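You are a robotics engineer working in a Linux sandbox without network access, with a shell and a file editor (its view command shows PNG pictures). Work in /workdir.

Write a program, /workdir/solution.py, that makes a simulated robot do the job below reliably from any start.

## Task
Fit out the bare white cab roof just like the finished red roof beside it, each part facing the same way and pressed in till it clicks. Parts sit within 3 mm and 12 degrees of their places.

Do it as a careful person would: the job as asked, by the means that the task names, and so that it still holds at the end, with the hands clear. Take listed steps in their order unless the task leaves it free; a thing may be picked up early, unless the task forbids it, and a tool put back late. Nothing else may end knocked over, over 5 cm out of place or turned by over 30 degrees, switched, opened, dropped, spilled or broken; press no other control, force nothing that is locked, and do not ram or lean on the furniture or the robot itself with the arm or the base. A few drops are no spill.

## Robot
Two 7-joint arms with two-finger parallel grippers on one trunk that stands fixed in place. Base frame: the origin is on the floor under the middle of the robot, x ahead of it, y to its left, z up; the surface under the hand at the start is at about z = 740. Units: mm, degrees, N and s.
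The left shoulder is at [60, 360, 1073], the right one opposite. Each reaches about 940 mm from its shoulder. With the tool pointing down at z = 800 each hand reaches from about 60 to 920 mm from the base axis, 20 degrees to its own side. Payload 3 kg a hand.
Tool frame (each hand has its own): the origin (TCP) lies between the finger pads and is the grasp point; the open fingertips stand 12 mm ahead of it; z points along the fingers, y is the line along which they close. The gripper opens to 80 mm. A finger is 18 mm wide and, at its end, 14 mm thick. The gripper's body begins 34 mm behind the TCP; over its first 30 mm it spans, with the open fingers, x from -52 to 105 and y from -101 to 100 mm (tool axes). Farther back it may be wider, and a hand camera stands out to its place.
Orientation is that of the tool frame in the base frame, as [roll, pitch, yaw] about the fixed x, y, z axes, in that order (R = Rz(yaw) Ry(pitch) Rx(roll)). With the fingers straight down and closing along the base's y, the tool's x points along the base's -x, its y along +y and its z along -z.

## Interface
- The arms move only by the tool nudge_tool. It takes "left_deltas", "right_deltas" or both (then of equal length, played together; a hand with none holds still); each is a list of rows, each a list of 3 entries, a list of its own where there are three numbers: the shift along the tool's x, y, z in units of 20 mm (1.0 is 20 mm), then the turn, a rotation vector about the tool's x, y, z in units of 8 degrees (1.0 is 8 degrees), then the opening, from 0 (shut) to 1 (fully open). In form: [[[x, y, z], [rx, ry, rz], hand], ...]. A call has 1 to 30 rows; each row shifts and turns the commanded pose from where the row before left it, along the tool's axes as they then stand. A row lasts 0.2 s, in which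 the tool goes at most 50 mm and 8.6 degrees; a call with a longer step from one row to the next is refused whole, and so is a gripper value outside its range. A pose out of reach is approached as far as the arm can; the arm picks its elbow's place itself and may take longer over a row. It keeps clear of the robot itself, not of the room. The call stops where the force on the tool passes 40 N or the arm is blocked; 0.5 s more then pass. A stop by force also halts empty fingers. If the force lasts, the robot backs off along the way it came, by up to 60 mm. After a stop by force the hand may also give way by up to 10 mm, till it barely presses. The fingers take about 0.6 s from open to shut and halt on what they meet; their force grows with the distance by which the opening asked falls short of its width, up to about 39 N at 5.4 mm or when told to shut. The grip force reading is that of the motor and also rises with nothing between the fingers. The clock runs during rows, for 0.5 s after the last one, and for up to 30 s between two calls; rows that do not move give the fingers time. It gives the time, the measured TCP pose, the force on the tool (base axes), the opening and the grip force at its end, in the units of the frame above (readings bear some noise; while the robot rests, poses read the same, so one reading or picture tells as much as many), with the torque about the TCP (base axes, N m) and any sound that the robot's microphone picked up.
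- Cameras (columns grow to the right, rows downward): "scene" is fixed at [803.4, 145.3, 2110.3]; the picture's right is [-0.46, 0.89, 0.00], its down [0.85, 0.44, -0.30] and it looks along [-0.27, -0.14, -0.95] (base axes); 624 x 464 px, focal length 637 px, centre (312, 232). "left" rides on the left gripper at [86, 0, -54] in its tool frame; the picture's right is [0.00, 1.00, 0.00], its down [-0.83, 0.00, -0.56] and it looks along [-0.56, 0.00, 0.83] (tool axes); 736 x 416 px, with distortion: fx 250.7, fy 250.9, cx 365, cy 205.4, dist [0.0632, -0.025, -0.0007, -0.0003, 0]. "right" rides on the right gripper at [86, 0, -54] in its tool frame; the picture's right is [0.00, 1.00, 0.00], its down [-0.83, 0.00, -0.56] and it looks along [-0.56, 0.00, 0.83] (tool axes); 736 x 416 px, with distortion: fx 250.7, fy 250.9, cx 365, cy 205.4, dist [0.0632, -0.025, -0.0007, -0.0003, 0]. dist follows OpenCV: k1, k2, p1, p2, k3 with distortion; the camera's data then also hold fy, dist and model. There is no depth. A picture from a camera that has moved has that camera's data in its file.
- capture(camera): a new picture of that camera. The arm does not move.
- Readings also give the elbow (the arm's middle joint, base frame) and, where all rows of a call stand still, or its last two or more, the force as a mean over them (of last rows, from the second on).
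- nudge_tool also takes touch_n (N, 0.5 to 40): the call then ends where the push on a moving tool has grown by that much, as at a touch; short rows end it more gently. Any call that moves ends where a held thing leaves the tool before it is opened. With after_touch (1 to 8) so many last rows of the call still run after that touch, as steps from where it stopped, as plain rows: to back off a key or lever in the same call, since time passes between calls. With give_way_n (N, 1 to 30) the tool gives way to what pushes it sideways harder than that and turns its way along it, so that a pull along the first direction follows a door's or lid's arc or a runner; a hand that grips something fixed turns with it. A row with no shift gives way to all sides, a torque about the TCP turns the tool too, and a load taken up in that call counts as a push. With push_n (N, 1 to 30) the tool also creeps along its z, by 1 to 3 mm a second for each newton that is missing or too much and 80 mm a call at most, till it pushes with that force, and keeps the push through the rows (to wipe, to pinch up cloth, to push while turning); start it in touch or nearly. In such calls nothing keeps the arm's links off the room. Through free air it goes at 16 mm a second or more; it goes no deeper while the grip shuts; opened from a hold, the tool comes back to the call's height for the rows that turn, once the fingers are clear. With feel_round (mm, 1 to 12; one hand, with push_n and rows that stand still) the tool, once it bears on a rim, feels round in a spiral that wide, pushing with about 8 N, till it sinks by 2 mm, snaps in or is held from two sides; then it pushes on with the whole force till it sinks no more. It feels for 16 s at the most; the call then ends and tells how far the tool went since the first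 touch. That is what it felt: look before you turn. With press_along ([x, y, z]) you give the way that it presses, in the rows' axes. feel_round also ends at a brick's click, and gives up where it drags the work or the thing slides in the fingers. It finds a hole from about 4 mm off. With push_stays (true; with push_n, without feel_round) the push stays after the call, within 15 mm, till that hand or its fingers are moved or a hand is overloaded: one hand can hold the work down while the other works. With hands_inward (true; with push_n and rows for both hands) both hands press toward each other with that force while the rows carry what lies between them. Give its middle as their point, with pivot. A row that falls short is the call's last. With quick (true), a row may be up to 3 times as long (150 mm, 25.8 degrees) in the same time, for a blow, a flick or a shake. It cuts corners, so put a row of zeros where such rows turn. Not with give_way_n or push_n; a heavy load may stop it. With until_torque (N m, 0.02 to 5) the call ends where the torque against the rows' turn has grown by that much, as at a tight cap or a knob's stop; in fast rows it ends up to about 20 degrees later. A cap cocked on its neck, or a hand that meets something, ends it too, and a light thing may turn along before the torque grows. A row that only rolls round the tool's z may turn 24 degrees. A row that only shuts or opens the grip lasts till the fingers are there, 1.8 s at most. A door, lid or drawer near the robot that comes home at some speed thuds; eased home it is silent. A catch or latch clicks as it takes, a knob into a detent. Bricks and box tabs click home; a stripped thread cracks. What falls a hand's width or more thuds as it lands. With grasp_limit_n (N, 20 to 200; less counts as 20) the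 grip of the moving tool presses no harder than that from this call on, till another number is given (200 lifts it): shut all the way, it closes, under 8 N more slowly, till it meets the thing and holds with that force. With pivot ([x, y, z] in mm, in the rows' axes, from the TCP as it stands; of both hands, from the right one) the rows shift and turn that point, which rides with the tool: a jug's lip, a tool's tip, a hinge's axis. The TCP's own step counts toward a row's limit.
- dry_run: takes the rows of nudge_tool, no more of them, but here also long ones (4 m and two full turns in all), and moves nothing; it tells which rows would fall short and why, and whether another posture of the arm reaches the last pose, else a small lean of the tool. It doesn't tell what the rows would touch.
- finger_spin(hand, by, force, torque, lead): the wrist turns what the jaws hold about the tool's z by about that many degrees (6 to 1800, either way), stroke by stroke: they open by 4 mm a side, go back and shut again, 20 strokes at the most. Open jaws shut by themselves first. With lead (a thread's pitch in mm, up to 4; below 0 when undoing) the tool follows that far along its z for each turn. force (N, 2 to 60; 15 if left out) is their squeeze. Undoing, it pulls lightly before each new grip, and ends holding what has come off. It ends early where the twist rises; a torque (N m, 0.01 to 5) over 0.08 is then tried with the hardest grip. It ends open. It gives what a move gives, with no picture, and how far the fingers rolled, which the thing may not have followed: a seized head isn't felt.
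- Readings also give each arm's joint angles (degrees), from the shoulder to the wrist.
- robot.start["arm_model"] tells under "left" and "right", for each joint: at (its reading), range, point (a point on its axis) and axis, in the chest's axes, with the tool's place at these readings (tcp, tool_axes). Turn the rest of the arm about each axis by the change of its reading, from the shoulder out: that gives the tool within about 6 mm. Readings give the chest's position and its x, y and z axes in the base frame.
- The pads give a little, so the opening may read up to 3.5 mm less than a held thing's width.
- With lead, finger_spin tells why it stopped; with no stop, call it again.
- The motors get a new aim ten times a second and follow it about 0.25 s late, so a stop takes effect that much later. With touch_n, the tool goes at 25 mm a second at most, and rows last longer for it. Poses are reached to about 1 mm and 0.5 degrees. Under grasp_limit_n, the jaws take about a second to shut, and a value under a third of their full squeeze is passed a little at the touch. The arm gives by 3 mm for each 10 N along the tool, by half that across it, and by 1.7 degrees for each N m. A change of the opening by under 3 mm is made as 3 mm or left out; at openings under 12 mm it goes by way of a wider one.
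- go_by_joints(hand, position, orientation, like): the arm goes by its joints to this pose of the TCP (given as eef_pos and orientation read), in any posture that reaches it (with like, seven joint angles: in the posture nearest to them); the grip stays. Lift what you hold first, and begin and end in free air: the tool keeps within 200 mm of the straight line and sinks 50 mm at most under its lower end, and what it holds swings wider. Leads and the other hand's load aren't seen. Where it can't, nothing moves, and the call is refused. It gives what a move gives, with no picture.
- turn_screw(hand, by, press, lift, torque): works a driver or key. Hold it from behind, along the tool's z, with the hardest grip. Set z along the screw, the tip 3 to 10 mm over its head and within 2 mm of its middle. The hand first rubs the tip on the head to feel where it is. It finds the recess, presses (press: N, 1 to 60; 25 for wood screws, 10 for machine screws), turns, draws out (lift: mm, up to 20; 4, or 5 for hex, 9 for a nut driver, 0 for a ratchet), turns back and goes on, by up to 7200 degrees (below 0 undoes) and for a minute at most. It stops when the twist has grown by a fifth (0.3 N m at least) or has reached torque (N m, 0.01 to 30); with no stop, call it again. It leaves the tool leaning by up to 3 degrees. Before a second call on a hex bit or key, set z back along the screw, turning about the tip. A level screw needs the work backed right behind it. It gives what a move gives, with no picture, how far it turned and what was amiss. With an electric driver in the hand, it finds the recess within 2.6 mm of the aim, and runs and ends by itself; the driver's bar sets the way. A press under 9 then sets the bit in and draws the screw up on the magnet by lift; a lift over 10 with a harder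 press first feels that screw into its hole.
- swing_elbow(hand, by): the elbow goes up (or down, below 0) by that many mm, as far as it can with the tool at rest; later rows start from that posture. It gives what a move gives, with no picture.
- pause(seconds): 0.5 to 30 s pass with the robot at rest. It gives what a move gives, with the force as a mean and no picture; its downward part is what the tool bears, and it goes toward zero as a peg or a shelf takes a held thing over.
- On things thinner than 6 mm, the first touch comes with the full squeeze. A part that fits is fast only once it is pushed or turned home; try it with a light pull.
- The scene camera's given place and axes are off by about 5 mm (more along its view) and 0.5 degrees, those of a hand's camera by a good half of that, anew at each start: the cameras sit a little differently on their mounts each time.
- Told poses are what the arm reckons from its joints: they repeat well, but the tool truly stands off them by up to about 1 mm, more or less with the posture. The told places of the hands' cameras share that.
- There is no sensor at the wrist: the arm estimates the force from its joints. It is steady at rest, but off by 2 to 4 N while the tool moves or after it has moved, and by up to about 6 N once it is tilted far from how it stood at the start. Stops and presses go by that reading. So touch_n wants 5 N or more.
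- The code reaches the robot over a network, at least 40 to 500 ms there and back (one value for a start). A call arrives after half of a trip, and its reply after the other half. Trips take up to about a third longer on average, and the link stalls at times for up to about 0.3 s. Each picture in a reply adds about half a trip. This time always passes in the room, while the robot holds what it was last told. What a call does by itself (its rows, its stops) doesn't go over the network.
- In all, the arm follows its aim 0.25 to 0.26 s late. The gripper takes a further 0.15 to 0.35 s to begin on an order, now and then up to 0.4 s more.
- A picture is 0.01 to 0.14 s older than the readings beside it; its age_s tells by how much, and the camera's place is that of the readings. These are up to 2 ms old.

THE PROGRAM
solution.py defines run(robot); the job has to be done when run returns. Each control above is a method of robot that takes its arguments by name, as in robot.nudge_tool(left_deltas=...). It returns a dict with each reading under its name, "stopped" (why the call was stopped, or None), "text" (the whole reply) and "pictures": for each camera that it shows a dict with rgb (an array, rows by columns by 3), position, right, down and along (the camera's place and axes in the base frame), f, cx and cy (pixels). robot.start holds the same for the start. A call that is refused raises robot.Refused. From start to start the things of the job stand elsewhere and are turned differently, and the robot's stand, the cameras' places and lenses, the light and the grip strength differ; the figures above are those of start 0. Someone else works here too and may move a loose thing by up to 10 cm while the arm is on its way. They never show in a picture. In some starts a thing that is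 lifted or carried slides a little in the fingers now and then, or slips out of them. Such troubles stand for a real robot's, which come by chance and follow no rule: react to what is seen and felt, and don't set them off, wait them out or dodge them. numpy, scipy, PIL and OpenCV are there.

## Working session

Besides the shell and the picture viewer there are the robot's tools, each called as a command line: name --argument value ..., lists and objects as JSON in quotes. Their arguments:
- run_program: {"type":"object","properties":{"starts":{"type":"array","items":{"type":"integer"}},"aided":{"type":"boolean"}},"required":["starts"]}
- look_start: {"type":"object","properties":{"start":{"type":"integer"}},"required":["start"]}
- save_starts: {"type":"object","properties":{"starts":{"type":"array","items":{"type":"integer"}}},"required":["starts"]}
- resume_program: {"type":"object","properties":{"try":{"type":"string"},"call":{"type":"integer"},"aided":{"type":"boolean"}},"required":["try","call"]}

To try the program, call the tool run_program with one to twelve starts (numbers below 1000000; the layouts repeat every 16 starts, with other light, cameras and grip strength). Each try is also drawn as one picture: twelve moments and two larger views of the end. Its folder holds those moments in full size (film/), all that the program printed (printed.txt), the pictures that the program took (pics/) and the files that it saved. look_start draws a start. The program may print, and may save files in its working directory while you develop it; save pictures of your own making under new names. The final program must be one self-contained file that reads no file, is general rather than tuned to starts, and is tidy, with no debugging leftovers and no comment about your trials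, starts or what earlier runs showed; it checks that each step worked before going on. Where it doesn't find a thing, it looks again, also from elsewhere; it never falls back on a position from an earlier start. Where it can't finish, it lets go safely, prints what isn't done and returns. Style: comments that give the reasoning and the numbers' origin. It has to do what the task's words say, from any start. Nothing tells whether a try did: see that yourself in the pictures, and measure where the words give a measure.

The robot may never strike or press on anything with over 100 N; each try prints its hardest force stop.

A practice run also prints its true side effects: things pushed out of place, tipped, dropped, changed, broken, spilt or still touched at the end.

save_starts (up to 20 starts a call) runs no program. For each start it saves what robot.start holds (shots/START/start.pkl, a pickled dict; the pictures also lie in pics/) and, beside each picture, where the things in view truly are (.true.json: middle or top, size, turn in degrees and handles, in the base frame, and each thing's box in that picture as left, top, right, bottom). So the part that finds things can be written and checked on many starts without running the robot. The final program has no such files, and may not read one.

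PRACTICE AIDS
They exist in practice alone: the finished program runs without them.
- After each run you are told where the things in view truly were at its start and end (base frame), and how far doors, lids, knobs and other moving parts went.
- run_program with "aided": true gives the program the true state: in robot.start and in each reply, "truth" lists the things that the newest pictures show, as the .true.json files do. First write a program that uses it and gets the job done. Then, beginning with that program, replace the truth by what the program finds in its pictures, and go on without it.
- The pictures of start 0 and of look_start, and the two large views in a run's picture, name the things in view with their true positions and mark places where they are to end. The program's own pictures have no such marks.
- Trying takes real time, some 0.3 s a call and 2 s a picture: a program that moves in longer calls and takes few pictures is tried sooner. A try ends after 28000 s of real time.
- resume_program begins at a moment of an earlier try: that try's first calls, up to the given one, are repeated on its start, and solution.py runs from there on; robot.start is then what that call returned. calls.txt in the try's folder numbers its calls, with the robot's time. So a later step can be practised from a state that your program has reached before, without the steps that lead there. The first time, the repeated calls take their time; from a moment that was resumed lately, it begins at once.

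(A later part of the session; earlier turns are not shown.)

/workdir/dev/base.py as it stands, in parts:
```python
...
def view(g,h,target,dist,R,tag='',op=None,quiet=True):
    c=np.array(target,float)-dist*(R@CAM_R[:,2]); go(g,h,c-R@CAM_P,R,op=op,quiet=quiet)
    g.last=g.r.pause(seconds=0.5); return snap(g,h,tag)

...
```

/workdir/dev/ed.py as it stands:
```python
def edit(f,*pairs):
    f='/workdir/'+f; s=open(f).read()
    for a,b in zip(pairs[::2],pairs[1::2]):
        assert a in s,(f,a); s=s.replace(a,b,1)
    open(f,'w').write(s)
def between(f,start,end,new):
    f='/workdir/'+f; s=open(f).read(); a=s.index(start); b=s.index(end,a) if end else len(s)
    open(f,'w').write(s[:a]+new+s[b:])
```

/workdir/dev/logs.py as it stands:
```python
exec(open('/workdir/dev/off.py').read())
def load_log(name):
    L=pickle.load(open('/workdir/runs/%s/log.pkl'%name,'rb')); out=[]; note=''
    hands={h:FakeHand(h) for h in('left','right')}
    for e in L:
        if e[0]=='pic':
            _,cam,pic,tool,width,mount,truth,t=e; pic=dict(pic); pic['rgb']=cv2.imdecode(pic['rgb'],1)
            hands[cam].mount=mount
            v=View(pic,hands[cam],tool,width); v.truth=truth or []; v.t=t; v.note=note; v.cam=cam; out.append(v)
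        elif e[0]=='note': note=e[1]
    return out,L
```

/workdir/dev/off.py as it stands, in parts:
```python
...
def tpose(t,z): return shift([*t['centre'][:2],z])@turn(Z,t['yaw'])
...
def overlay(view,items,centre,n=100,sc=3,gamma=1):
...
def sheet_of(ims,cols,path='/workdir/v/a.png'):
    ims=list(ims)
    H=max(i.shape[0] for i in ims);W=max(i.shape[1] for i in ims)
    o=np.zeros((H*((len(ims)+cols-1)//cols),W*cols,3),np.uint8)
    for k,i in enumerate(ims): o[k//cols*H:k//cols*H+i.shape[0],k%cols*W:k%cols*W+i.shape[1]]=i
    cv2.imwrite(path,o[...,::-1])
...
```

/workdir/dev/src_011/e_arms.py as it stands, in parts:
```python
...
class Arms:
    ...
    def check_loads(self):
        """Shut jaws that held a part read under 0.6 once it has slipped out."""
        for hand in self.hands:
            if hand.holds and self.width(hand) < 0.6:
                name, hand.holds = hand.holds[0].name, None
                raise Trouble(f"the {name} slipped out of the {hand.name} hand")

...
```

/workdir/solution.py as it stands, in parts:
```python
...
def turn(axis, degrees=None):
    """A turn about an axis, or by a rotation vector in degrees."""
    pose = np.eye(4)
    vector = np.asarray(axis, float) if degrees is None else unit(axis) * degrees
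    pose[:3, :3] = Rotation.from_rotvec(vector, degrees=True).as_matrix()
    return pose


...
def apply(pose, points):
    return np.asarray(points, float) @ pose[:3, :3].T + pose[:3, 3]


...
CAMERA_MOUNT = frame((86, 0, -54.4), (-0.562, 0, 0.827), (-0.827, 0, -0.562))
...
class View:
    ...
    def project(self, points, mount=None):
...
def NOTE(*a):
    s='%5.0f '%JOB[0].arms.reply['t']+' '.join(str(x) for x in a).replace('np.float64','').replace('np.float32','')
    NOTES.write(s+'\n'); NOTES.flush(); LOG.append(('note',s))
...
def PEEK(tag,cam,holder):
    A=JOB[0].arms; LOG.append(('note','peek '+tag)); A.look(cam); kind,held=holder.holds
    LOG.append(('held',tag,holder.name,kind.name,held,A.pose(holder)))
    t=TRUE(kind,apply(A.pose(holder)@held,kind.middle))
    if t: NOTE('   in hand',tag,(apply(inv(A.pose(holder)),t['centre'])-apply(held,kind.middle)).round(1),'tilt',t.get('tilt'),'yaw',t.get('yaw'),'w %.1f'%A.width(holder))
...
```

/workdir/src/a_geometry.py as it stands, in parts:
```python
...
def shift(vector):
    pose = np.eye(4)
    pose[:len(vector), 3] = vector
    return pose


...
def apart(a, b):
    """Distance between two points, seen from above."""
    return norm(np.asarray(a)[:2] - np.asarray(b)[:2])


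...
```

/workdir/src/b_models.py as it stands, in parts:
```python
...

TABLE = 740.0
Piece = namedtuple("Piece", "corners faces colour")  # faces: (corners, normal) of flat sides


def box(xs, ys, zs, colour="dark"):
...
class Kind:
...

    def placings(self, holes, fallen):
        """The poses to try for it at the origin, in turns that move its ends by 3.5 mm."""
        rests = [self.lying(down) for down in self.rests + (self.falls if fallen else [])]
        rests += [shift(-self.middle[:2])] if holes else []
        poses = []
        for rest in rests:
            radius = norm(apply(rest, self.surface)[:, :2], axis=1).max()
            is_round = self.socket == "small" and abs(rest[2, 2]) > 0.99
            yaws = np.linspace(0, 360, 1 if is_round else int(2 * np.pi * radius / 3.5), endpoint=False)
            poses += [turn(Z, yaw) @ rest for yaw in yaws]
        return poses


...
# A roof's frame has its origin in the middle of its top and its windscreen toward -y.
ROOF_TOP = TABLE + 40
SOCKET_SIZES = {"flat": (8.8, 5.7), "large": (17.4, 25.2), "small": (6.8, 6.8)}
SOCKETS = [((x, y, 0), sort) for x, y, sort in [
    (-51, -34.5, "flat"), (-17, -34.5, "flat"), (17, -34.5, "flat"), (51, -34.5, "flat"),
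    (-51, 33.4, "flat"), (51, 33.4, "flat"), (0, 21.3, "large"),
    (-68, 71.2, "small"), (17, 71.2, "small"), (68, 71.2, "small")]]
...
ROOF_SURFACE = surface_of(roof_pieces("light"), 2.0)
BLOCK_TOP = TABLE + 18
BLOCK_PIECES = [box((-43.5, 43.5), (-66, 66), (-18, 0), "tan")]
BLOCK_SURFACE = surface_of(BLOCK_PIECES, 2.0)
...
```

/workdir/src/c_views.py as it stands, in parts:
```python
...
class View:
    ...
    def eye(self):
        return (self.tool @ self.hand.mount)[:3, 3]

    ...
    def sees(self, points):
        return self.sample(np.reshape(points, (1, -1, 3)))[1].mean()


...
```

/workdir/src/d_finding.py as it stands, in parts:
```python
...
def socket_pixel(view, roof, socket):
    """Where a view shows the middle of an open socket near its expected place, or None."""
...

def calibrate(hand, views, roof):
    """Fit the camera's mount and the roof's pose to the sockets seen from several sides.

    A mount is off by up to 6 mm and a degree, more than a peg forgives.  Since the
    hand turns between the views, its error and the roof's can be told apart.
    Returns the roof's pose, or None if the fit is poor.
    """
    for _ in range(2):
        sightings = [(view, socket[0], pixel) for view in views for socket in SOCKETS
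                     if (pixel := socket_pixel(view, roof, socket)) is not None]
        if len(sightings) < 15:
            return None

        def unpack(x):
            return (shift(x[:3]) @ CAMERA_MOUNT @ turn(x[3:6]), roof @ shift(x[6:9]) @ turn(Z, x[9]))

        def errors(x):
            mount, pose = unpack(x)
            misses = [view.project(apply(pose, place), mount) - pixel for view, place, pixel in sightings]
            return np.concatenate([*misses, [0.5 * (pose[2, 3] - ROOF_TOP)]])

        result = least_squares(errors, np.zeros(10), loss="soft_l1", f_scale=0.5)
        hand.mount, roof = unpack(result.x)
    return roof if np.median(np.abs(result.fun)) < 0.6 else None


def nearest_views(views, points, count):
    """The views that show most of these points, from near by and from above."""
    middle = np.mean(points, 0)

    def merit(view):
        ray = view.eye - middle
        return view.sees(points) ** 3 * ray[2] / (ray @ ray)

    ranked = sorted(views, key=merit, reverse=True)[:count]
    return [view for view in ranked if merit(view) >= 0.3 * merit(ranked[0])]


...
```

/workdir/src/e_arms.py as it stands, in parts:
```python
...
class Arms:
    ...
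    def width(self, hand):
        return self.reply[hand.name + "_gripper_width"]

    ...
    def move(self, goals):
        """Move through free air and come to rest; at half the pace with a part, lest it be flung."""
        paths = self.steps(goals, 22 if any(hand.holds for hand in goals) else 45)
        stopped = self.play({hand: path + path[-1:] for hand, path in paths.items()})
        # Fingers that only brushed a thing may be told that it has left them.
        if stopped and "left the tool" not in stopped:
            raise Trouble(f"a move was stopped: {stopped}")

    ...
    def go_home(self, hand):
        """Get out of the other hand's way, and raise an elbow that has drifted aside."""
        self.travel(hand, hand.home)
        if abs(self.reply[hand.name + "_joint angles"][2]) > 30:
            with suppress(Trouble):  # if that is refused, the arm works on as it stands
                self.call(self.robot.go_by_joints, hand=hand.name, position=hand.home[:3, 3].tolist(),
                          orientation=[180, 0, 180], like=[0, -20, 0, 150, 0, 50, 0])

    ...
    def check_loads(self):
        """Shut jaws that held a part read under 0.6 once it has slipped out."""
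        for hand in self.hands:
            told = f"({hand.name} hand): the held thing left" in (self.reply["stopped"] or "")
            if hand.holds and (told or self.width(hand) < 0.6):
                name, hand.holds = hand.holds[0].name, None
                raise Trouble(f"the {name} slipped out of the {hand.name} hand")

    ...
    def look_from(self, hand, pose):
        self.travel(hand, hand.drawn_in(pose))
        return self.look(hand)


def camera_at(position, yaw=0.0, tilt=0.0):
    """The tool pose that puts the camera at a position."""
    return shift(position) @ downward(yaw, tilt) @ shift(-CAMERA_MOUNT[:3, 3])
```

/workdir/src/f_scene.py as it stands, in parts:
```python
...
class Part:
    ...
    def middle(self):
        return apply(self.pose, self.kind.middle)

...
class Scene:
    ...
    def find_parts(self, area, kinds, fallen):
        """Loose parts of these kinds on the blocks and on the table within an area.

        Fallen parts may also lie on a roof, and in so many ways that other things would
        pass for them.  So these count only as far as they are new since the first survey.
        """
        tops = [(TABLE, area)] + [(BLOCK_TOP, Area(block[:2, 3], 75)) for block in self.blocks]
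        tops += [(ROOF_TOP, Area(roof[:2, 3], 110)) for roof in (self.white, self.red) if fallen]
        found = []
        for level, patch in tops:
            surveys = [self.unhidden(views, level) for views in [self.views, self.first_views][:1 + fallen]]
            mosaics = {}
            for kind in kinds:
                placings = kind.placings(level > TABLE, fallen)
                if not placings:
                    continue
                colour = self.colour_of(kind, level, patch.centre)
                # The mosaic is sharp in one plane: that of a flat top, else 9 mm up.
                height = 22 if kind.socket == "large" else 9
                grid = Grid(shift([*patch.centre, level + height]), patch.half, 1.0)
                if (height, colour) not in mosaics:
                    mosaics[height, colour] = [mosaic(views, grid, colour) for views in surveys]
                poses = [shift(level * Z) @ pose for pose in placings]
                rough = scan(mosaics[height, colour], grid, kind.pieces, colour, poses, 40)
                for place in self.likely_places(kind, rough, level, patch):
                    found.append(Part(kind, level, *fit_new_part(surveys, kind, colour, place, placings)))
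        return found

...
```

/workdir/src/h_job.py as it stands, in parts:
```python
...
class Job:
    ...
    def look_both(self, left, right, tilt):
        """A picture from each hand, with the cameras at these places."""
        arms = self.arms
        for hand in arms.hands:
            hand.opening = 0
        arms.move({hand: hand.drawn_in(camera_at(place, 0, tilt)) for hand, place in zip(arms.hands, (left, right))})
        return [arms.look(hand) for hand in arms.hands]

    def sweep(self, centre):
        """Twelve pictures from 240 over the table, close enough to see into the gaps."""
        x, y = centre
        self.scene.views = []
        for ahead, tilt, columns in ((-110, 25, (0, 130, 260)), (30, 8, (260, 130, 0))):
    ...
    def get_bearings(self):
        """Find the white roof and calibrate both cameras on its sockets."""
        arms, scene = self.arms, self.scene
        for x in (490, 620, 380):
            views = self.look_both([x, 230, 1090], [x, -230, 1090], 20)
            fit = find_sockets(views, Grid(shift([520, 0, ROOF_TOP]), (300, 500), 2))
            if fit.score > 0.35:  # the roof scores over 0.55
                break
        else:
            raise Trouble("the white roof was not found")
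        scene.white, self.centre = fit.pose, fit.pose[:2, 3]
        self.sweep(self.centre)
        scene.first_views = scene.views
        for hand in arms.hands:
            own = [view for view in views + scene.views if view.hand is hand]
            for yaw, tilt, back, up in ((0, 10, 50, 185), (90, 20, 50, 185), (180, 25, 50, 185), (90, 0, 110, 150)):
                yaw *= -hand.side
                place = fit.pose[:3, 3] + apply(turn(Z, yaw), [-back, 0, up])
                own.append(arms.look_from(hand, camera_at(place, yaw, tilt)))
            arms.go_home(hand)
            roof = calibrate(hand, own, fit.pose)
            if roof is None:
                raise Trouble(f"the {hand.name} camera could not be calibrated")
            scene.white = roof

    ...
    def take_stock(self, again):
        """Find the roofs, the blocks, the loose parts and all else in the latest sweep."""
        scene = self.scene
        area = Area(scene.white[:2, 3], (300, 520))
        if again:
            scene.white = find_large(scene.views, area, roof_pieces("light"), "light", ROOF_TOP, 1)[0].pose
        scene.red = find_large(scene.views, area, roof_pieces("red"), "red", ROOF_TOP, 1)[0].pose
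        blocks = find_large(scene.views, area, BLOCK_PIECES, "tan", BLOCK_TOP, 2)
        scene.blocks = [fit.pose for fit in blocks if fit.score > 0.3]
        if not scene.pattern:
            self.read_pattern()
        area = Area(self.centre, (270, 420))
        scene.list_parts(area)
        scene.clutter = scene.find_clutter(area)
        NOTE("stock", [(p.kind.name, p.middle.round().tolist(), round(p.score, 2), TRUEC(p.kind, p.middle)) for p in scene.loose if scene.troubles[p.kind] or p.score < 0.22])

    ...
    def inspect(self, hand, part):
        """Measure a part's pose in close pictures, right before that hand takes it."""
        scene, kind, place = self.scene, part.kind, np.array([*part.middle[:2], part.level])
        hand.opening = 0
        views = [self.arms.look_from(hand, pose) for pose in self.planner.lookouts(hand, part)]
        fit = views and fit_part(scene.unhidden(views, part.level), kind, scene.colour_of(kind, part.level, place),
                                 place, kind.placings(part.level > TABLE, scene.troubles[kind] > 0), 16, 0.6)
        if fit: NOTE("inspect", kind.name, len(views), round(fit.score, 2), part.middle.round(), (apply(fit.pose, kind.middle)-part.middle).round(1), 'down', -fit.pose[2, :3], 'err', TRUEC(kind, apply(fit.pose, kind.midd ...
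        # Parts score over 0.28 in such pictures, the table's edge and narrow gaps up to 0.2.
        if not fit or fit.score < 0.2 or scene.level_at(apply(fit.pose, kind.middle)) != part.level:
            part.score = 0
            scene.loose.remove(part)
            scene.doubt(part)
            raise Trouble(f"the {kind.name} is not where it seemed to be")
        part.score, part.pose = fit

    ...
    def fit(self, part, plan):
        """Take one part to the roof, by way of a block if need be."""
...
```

View /workdir/v/a.png

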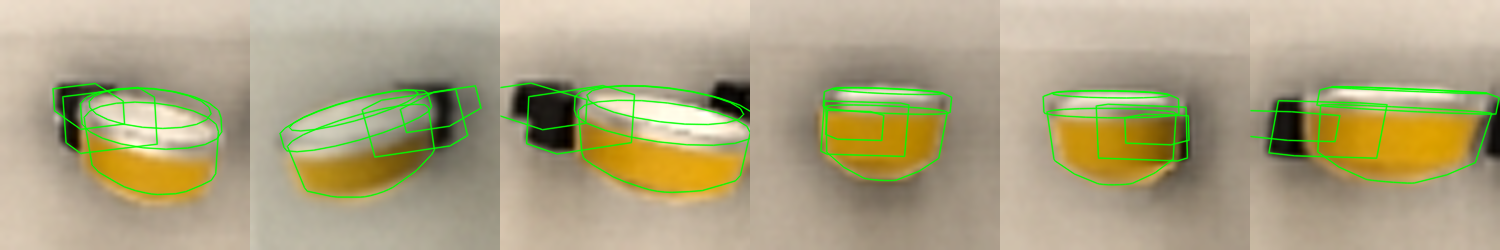

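```bash
cd /workdir; python3 - <<'EOF'
exec(open('/workdir/dev/ed.py').read())
edit('src/b_models.py','''    def placings(self, holes, fallen):
        """The poses to try for it at the origin, in turns that move its ends by 3.5 mm."""
''','''    def placings(self, level, fallen):
        """The poses to try for it at the origin, in turns that move its ends by 3.5 mm."""
''','''        rests += [shift(-self.middle[:2])] if holes else []
''','''        if level > TABLE:
            # Its peg may stand in a block's hole, or on the catch of a socket.
            rests.append(shift([*-self.middle[:2], CATCH if level == ROOF_TOP else 0]))
''','''TABLE = 740.0
''','''TABLE = 740.0
BLOCK_TOP, ROOF_TOP = TABLE + 18, TABLE + 40
CATCH = 2.5  # a part stands this high in its socket till it clicks
''','ROOF_TOP = TABLE + 40\nSOCKET_SIZES','SOCKET_SIZES','BLOCK_TOP = TABLE + 18\nBLOCK_PIECES','BLOCK_PIECES')
edit('src/f_scene.py','kind.placings(level > TABLE, fallen)','kind.placings(level, fallen)')
edit('src/h_job.py','kind.placings(part.level > TABLE,','kind.placings(part.level,')
EOF
OPEN=03 python3 dev/p24.py 017_start30 1025:yellow; grep -n "placings(" dev/*.py | cut -c1-60 | head -20; sed -n '/def fit_all/,$p' src/h_job.py | head -12
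```

```text
[222.0, 678.0, 1025.0, 1105.0, 1286.0, 1386.0]
1025.0 yellow lamp 35s truth [([496.0, 262.0, 746.0], 90)]
     [526.  -1. 790.] 0.23 [-0. -0. -1.]
     [695.  25. 746.] 0.01 [-0.   1.  -0.1]
     [489. 270. 746.] -0.00 [-0. -1. -0.]
     [630. -22. 790.] -0.01 [-0. -0. -1.]
dev/p25.py:13:            t0=time.time(); f=fit_part(S.unhid
dev/p33.py:17:                F=match(vs,kind.pieces,'lit',s
dev/p35.py:16:                F=match(vs,kind.pieces,S.colou
dev/p36.py:7:    print([(apply(f.pose,kind.middle).round().t
dev/p37.py:7:        P=[shift(up*Z)@p for p in kind.placings
    def fit_all(self):
        """Fit the listed parts till a step fails.  What is amiss may have fallen."""
        while choice := self.planner.next_part():
            try:
                self.fit(*choice)
            except Trouble:
                self.scene.troubles[choice[0].kind] += 1
                raise
        self.scene.troubles.update(kind for kind in KINDS if self.scene.open_sockets(kind))

    def work(self):
        scene, idle = self.scene, 0
```

```bash
cd /workdir; awk '$1+0>80 && $1+0<330' runs/016_start26/notes.txt | grep "inspect\|plan\|pick" | sed 's/array//g; s/  */ /g' | cut -c1-110; cat > dev/p38.py <<'EOF'
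exec(open('/workdir/dev/logs.py').read())
V,L=load_log('016_start26'); ims=[]; p=np.array([630,274,746.])
vs=[v for v in V if v.sees(p[None])>0 and norm(v.eye-p)<270]
for v in [vs[0]]+[v for v in vs if 270<v.t<360][:5]:
    ims.append(overlay(v,[],p,190,2,0.7)); print(round(v.t),v.eye.round(),[(t['centre'],t['yaw']) for t in v.truth if 'beacon' in t['name'] and apart(t['centre'],p)<80])
sheet_of(ims,3)
for name in ('016_start26','016_start27','015_start5','015_start12','015_start15','017_start16'):
    V,L=load_log(name); T=[t for v in V[:14] for t in v.truth if t['name'].startswith('bare')][0]
    print(name,[sum(socket_pixel(v,tpose(T,780),s) is not None for s in SOCKETS) for v in V[:22]])
EOF
python3 dev/p38.py; grep -h " pick " runs/01[567]_*/notes.txt | awk '{print $NF}' | sort -n | head -20 | tr '\n' ' '
```

```text
 143 inspect beacon 2 0.57 [651. 269. 748.] [ 0.5 -0. 0. ] down [ 1. -0. 0.1] err [-1.1 0.7 0.2]
 143 plan Moving left 3.2
 164 pick beacon left short 0.0 width 14.3/17.2 room 3.2
 196 inspect beacon 2 0.44 [487. -79. 766.] [-4.8 -0.6 0. ] down [ 1. -0. 0.1] err [ 1. -0.3 0.2]
 196 plan Fitting right 4.0
 214 pick beacon right short 0.0 width 4.2/5.0 room 4.0
 295 inspect beacon 2 0.66 [624. 274. 748.] [0. 0.2 0. ] down [ 1. -0. 0.1] err [-0.4 -0.2 0.2]
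 295 plan Moving left -0.6
 316 pick beacon left short 0.0 width 0.0/30.4 room -0.6
20 [582. 308. 981.] [([650.0, 270.0, 748.0], 132.0), ([624.0, 274.0, 748.0], 171.0)]
285 [648. 316. 874.] [([624.0, 274.0, 748.0], 171.0)]
295 [624. 227. 874.] [([624.0, 274.0, 748.0], 171.0)]
342 [580. 309. 979.] [([659.0, 309.0, 748.0], -32.0)]
346 [582. 179. 980.] [([659.0, 309.0, 748.0], -32.0)]
016_start26 [10, 10, 8, 6, 10, 10, 2, 6, 0, 6, 4, 6, 6, 2, 10, 8, 8, 9, 10, 8, 8, 8]
016_start27 [10, 10, 7, 4, 10, 10, 4, 6, 0, 5, 5, 5, 6, 0, 10, 10, 8, 10, 10, 9, 8, 9]
015_start5 [10, 10, 9, 5, 9, 10, 2, 6, 0, 4, 3, 4, 4, 1, 10, 8, 8, 10, 10, 9, 8, 9]
015_start12 [10, 10, 8, 5, 10, 10, 2, 6, 0, 10, 4, 6, 6, 2, 10, 8, 8, 8, 10, 8, 8, 9]
015_start15 [10, 10, 8, 6, 10, 10, 2, 6, 0, 6, 4, 6, 6, 2, 10, 8, 8, 9, 10, 8, 8, 9]
017_start16 [10, 10, 8, 6, 10, 10, 3, 6, 1, 6, 5, 6, 6, 2, 10, 9, 8, 10, 10, 8, 8, 10]
-0.6 0.1 1.3 2.1 2.1 2.2 2.2 2.3 2.4 2.5 2.5 2.5 2.5 2.6 2.7 2.9 3.0 3.0 3.0 3.0 
```

View /workdir/v/a.png

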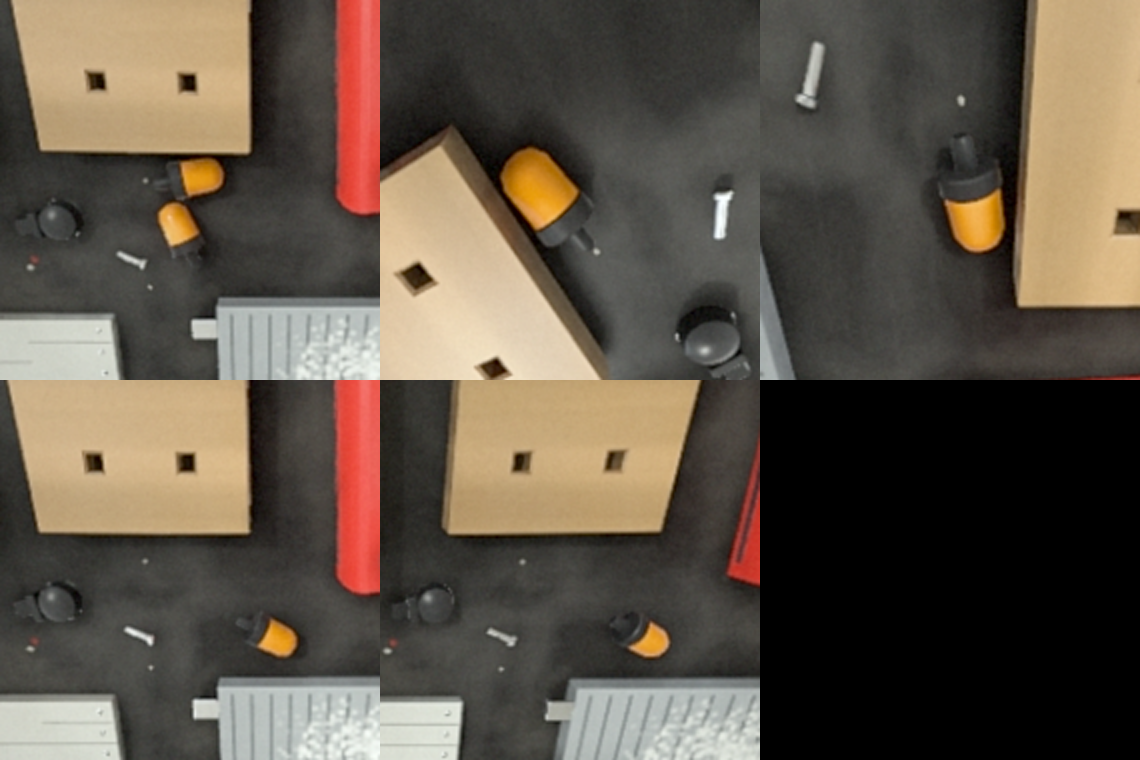

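```bash
cd /workdir; python3 - <<'EOF'
exec(open('/workdir/dev/ed.py').read())
between('src/d_finding.py','def calibrate(','def nearest_views','''def calibrate(hand, straight, turned_views, roof):
    """Fit the camera's mount and the roof's pose to the sockets seen from several sides.

    A mount is off by up to 6 mm and a degree, more than a peg forgives.  Its error can be
    told from the roof's only in views with the hand turned, so each of those has to show
    half the sockets.  Returns the roof's pose, or None if the fit is poor.
    """
    for _ in range(2):
        sightings = [(view, socket[0], pixel) for view in straight + turned_views for socket in SOCKETS
                     if (pixel := socket_pixel(view, roof, socket)) is not None]
        if len(sightings) < 15:
            return None

        def unpack(x):
            return (shift(x[:3]) @ CAMERA_MOUNT @ turn(x[3:6]), roof @ shift(x[6:9]) @ turn(Z, x[9]))

        def errors(x):
            mount, pose = unpack(x)
            misses = [view.project(apply(pose, place), mount) - pixel for view, place, pixel in sightings]
            return np.concatenate([*misses, [0.5 * (pose[2, 3] - ROOF_TOP)]])

        result = least_squares(errors, np.zeros(10), loss="soft_l1", f_scale=0.5)
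        hand.mount, roof = unpack(result.x)
    counts = Counter(view for view, _, _ in sightings)
    # A sound fit leaves about 0.2 px.
    sound = np.median(np.abs(result.fun)) < 0.6 and all(2 * counts[view] >= len(SOCKETS) for view in turned_views)
    return roof if sound else None


''')
between('src/h_job.py','        for hand in arms.hands:\n            own =','            if roof is None','''        for hand in arms.hands:
            around = []
            for yaw, tilt, back, up in ((0, 10, 50, 185), (90, 20, 50, 185), (180, 25, 50, 185), (90, 0, 110, 150)):
                yaw *= -hand.side
                place = fit.pose[:3, 3] + apply(turn(Z, yaw), [-back, 0, up])
                around.append(arms.look_from(hand, camera_at(place, yaw, tilt)))
            arms.go_home(hand)
            roof = calibrate(hand, [view for view in views + scene.views if view.hand is hand], around, fit.pose)
''')
edit('src/e_arms.py','''            told = f"({hand.name} hand): the held thing left" in (self.reply["stopped"] or "")
            if hand.holds and (told or self.width(hand) < 0.6):''','''            if hand.holds and self.width(hand) < 0.6:''',
'''        # Fingers that only brushed a thing may be told that it has left them.
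''','''        # Fingers that only brushed a thing are also told that it has left them; the width decides.
''')
EOF
cat > dev/final.sh <<'EOF'
cd /workdir; cat src/*.py | grep -v 'NOTE(\|PEEK(\|touch = arms.pose(hand)' | python3 -c "import sys; sys.stdout.write(sys.stdin.read().rstrip()+'\n')" > solution.py; python3 -m py_compile solution.py; wc -l solution.py; awk 'length>120{print FILENAME": "FNR": "length}' solution.py
EOF
bash dev/final.sh; cp -r src dev/src_018; sed -n '/^class Job/,$p' solution.py
```

```text
1675 solution.py
class Job:
    def __init__(self, robot):
        self.arms, self.scene = Arms(robot), Scene()
        self.planner = Planner(self.scene, self.arms.hands)
        self.centre = None  # where the white roof stood at first

    # Looking

    def look_both(self, left, right, tilt):
        """A picture from each hand, with the cameras at these places."""
        arms = self.arms
        for hand in arms.hands:
            hand.opening = 0
        arms.move({hand: hand.drawn_in(camera_at(place, 0, tilt)) for hand, place in zip(arms.hands, (left, right))})
        return [arms.look(hand) for hand in arms.hands]

    def sweep(self, centre):
        """Twelve pictures from 240 over the table, close enough to see into the gaps."""
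        x, y = centre
        self.scene.views = []
        for ahead, tilt, columns in ((-110, 25, (0, 130, 260)), (30, 8, (260, 130, 0))):
            for across in columns:
                self.scene.views += self.look_both([x + ahead, y + 90 + across, 980],
                                                   [x + ahead, y - 300 + across, 980], tilt)
        self.arms.move({hand: hand.home for hand in self.arms.hands})

    def get_bearings(self):
        """Find the white roof and calibrate both cameras on its sockets."""
        arms, scene = self.arms, self.scene
        for x in (490, 620, 380):
            views = self.look_both([x, 230, 1090], [x, -230, 1090], 20)
            fit = find_sockets(views, Grid(shift([520, 0, ROOF_TOP]), (300, 500), 2))
            if fit.score > 0.35:  # the roof scores over 0.55
                break
        else:
            raise Trouble("the white roof was not found")
        scene.white, self.centre = fit.pose, fit.pose[:2, 3]
        self.sweep(self.centre)
        scene.first_views = scene.views
        for hand in arms.hands:
            around = []
            for yaw, tilt, back, up in ((0, 10, 50, 185), (90, 20, 50, 185), (180, 25, 50, 185), (90, 0, 110, 150)):
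                yaw *= -hand.side
                place = fit.pose[:3, 3] + apply(turn(Z, yaw), [-back, 0, up])
                around.append(arms.look_from(hand, camera_at(place, yaw, tilt)))
            arms.go_home(hand)
            roof = calibrate(hand, [view for view in views + scene.views if view.hand is hand], around, fit.pose)
            if roof is None:
                raise Trouble(f"the {hand.name} camera could not be calibrated")
            scene.white = roof

    def views_of(self, roof):
        """Two close pictures of a roof, at a right angle to each other."""
        arms = self.arms
        hand = min(arms.hands, key=lambda hand: apart(hand.shoulder, roof[:3, 3]))
        arms.go_home(arms.other(hand))
        hand.opening = 0
        views = [arms.look_from(hand, camera_at(roof[:3, 3] + apply(turn(Z, yaw), [-50, 0, 190]), yaw, 15))
                 for yaw in (0, -90 * hand.side)]
        arms.go_home(hand)
        return views

    def read_pattern(self):
        """Read from the red roof what belongs in each socket."""
        scene = self.scene
        views = self.views_of(scene.red)
        scene.red = refine(views, roof_pieces("red"), "red", scene.red, 0.7, 4, 1.0).pose
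        scene.pattern = {socket: scene.read_socket(scene.views + views, scene.red, socket) for socket in SOCKETS}

    def check_roof(self):
        """Compare the white roof with the pattern.  A socket that shows empty is to be done again."""
        scene = self.scene
        views = self.views_of(scene.white)
        fit = find_large(views, Area(scene.white[:2, 3], 240), roof_pieces("light"), "light", ROOF_TOP, 1)[0]
        scene.white = fit.pose
        for socket, (kind, _) in scene.pattern.items():
            if all(socket_pixel(view, scene.white, socket) is not None for view in views):
                scene.fitted.discard(socket)
            elif scene.read_socket(views, scene.white, socket)[0] is not kind:
                print(f"The {kind.name} at {socket[0][:2]} does not look like the one on the red roof.")

    def take_stock(self, again):
        """Find the roofs, the blocks, the loose parts and all else in the latest sweep."""
        scene = self.scene
        area = Area(scene.white[:2, 3], (300, 520))
        if again:
            scene.white = find_large(scene.views, area, roof_pieces("light"), "light", ROOF_TOP, 1)[0].pose
        scene.red = find_large(scene.views, area, roof_pieces("red"), "red", ROOF_TOP, 1)[0].pose
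        blocks = find_large(scene.views, area, BLOCK_PIECES, "tan", BLOCK_TOP, 2)
        scene.blocks = [fit.pose for fit in blocks if fit.score > 0.3]
        if not scene.pattern:
            self.read_pattern()
        area = Area(self.centre, (270, 420))
        scene.list_parts(area)
        scene.clutter = scene.find_clutter(area)

    def follow_roof(self, hand):
        """Find the white roof again after it has been moved."""
        arms, scene, views = self.arms, self.scene, []
        for ahead, across, tilt in ((-110, -60, 25), (-110, 60, 25), (-10, 0, 10)):
            views.append(arms.look_from(hand, camera_at(scene.white[:3, 3] + (ahead, across, 240), 0, tilt)))
        fit = find_large(views, Area(scene.white[:2, 3], 240), roof_pieces("light"), "light", ROOF_TOP, 1)[0]
        if fit.score < 0.1:
            raise Trouble("the white roof was lost from sight")
        scene.white = fit.pose

    def sight_socket(self, hand, socket, above):
        """Correct the white roof's pose from right over a socket; above is in the roof's frame."""
        arms, scene = self.arms, self.scene
        sockets = sorted(scene.open_sockets(), key=lambda other: other != socket)
        for aside in ((0, 0), (-30, 0), (0, 30)):
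            arms.travel(hand, hand.drawn_in(hand.above(scene.white @ above) @ shift(aside), 778), 3)
            roof = seen_roof(arms.look(hand), scene.white, sockets)
            if roof is not None:
                scene.white = roof
                return
            self.follow_roof(hand)
        raise Trouble(f"the socket for the {hand.holds[0].name} is not seen to be free")

    def inspect(self, hand, part):
        """Measure a part's pose in close pictures, right before that hand takes it."""
        scene, kind, place = self.scene, part.kind, np.array([*part.middle[:2], part.level])
        hand.opening = 0
        views = [self.arms.look_from(hand, pose) for pose in self.planner.lookouts(hand, part)]
        fit = views and fit_part(scene.unhidden(views, part.level), kind, scene.colour_of(kind, part.level, place),
                                 place, kind.placings(part.level, scene.troubles[kind] > 0), 16, 0.6)
        # Parts score over 0.28 in such pictures, the table's edge and narrow gaps up to 0.2.
        if not fit or fit.score < 0.2 or scene.level_at(apply(fit.pose, kind.middle)) != part.level:
            part.score = 0
            scene.loose.remove(part)
            scene.doubt(part)
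            raise Trouble(f"the {kind.name} is not where it seemed to be")
        part.score, part.pose = fit

    # Handling

    def pick(self, part, plan):
        arms, name, hand, grasp = self.arms, part.kind.name, plan.picker, plan.grasp
        hand.opening = grasp.opening
        arms.travel(hand, grasp.tool @ shift(-45 * Z), 0.8)
        short = arms.creep(hand, grasp.tool)
        if short < 3:
            arms.set_jaws(hand, 0)
        # In a mere pinch the part may turn to a narrower side.
        if short >= 3 or not arms.grips(hand, grasp.width, 0.4 * grasp.width * isinstance(plan, Moving)):
            self.scene.bad_grasps.append(grasp.tool)
            self.scene.doubt(part)
            arms.release(hand, grasp.opening)
            raise Trouble(f"the fingers met something above the {name}" if short >= 3
                          else f"the fingers did not close on the {name} as they should")
        hand.holds = part.kind, grasp.held
        self.scene.loose.remove(part)

    def put_down(self, plan):
        """Lower the held part to its planned pose, or till it touches, and let it go."""
        arms, hand, tool = self.arms, plan.picker, plan.pose @ inv(plan.grasp.held)
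        arms.travel(hand, shift(20 * Z) @ tool, 2)
        arms.creep(hand, tool, 6)
        arms.release(hand, plan.grasp.opening)

    def hand_over(self, giver, taker, hold):
        """Pass a part from a grip on its peg to a grip on its head."""
        arms = self.arms
        kind, held = giver.holds
        arms.travel(giver, self.planner.meeting(giver))
        # On a part that lay aslant the fingers, 28 to either side, would meet the giver's.
        hold = shift(max(28 * abs(held[2, 2]) - 2, 0) * Z) @ hold
        goal, width = arms.pose(giver) @ held @ inv(hold), kind.width(hold)
        taker.opening = width + 16
        arms.go(taker, goal @ shift(-130 * Z))
        arms.go(taker, goal @ shift(-50 * Z), 0.8)
        short = arms.creep(taker, goal)
        if short < 3:
            arms.set_jaws(taker, 0)
        if not arms.grips(taker, width):
            arms.set_jaws(taker, width + 16)
            raise Trouble(f"the {kind.name} could not be handed over")
        giver.holds, taker.holds = None, (kind, hold)
        arms.set_jaws(giver, max(arms.width(giver) + 16, 22))
        arms.go(taker, goal @ shift(-40 * Z))
        arms.go(giver, arms.pose(giver) @ shift(-100 * Z))
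        arms.go_home(giver)

    def press_in(self, hand, socket, spin):
        """Press the held part into its socket till it clicks, and let it go."""
        arms, scene = self.arms, self.scene
        kind, hold = hand.holds
        seated = scene.seat(np.eye(4), socket) @ turn(Z, spin) @ inv(hold)
        push = dict(push_n=30, press_along=(-hold[:3, 2]).tolist())
        arms.clicked = False
        try:
            for spiral in (4, 4, 7):
                self.sight_socket(hand, socket, seated)
                goal = scene.white @ seated
                arms.go(hand, shift(45 * Z) @ goal)
                arms.go(hand, shift(18 * Z) @ goal, 0.8)
                # A peg that enters meets the catch 2 mm short; one on the rim stands 6 to 8 short.
                short = arms.creep(hand, goal, 6)
                if short < 4.5:
                    arms.play({hand: [arms.pose(hand)] * 4}, **push)
                if short < 15 and not arms.clicked:
                    arms.play({hand: [arms.pose(hand)] * 3}, feel_round=spiral, **push)
                if arms.clicked:
                    arms.release(hand, max(kind.width(hold) + 6, 13))
                    return
        finally:
            # The click counts even if the part left the fingers with it.
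            if arms.clicked:
                scene.fitted.add(socket)
        raise Trouble(f"the {kind.name} did not click in")

    def fit(self, part, plan):
        """Take one part to the roof, by way of a block if need be."""
        for _ in range(5):
            hand = self.planner.favourite = plan.picker
            self.arms.go_home(self.arms.other(hand))
            self.inspect(hand, part)
            plan = self.planner.plan(part)
            self.planner.favourite = None
            if plan is None:
                break
            if plan.picker is not hand:
                continue
            self.pick(part, plan)
            if isinstance(plan, Fitting):
                if plan.fitter is not hand:
                    self.hand_over(hand, plan.fitter, plan.hold)
                self.press_in(plan.fitter, plan.socket, plan.spin)
                return
            self.put_down(plan)
            part.pose, part.level = plan.pose, plan.level
            self.scene.loose.append(part)
            plan = self.planner.plan(part) or plan
        self.scene.doubt(part)
        raise Trouble(f"no hand can take the {part.kind.name} from where it lies")

    def set_aside(self, hand):
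        """Put down a part that could not be fitted: on a block, or else right below the hand."""
        arms = self.arms
        kind, held = hand.holds
        pose, opening = downward() @ held, max(arms.width(hand) + 14, 13)
        part = Part(kind, min(apply(pose, kind.surface)[:, 2].min(), -12 - SOLE), 0, pose)
        plans = self.planner.stagings(part, hand, Grasp(downward(), held, opening, 0, 0))
        if plan := max(plans, key=lambda plan: plan.room, default=None):
            self.put_down(plan)
        else:
            arms.go(hand, shift(arms.pose(hand)[:3, 3]) @ downward())
            arms.creep(hand, shift([*arms.pose(hand)[:2, 3], TABLE - part.level]) @ downward())
            arms.release(hand, opening)

    def recover(self):
        """Get the hands apart, empty and home; the empty one goes first."""
        arms = self.arms
        for _ in range(4):
            try:
                hands = sorted(arms.hands, key=lambda hand: bool(hand.holds))
                if norm((arms.pose(arms.left) - arms.pose(arms.right))[:3, 3]) < 200:
                    for hand in hands:
                        arms.go(hand, arms.pose(hand) @ shift(-90 * Z), 20)
                for hand in hands:
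                    if hand.holds:
                        self.set_aside(hand)
                    arms.go_home(hand)
                return
            except Trouble as trouble:
                print(trouble)

    def fit_all(self):
        """Fit the listed parts till a step fails.  What is amiss may have fallen."""
        while choice := self.planner.next_part():
            try:
                self.fit(*choice)
            except Trouble:
                self.scene.troubles[choice[0].kind] += 1
                raise
        self.scene.troubles.update(kind for kind in KINDS if self.scene.open_sockets(kind))

    def work(self):
        scene, idle = self.scene, 0
        # Each round that fits nothing is followed by a survey from elsewhere.
        offsets = [(0, 0), (0, 0), (60, 65), (0, 0), (-60, -65), (0, 0), (60, -65), (-60, 65)]
        while idle < len(offsets) and len(scene.fitted) < len(SOCKETS):
            done = len(scene.fitted)
            try:
                if scene.pattern:
                    self.sweep(self.centre + offsets[idle])
                else:
                    self.get_bearings()
                self.take_stock(bool(scene.pattern))
                self.fit_all()
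                if not scene.open_sockets():
                    self.check_roof()
            except Trouble as trouble:
                print(trouble)
            self.recover()
            idle = 0 if len(scene.fitted) > done else idle + 1
        missing = [scene.pattern[socket][0].name for socket in scene.open_sockets()] if scene.pattern else ["any part"]
        print("Not fitted: " + ", ".join(missing) if missing else "All parts have clicked in.")


def run(robot):
    Job(robot).work()
```

```bash
cd /workdir && ls && wc -l solution.py src/* && cat dev/final.sh
```

```text
__pycache__
dev
pics
runs
shots
solution.py
src
start0
v
  1675 solution.py
    85 src/a_geometry.py
   215 src/b_models.py
   293 src/c_views.py
   149 src/d_finding.py
   196 src/e_arms.py
   198 src/f_scene.py
   236 src/g_plans.py
   320 src/h_job.py
  3367 total
cd /workdir; cat src/*.py | grep -v 'NOTE(\|PEEK(\|touch = arms.pose(hand)' | python3 -c "import sys; sys.stdout.write(sys.stdin.read().rstrip()+'\n')" > solution.py; python3 -m py_compile solution.py; wc -l solution.py; awk 'length>120{print FILENAME": "FNR": "length}' solution.py
```

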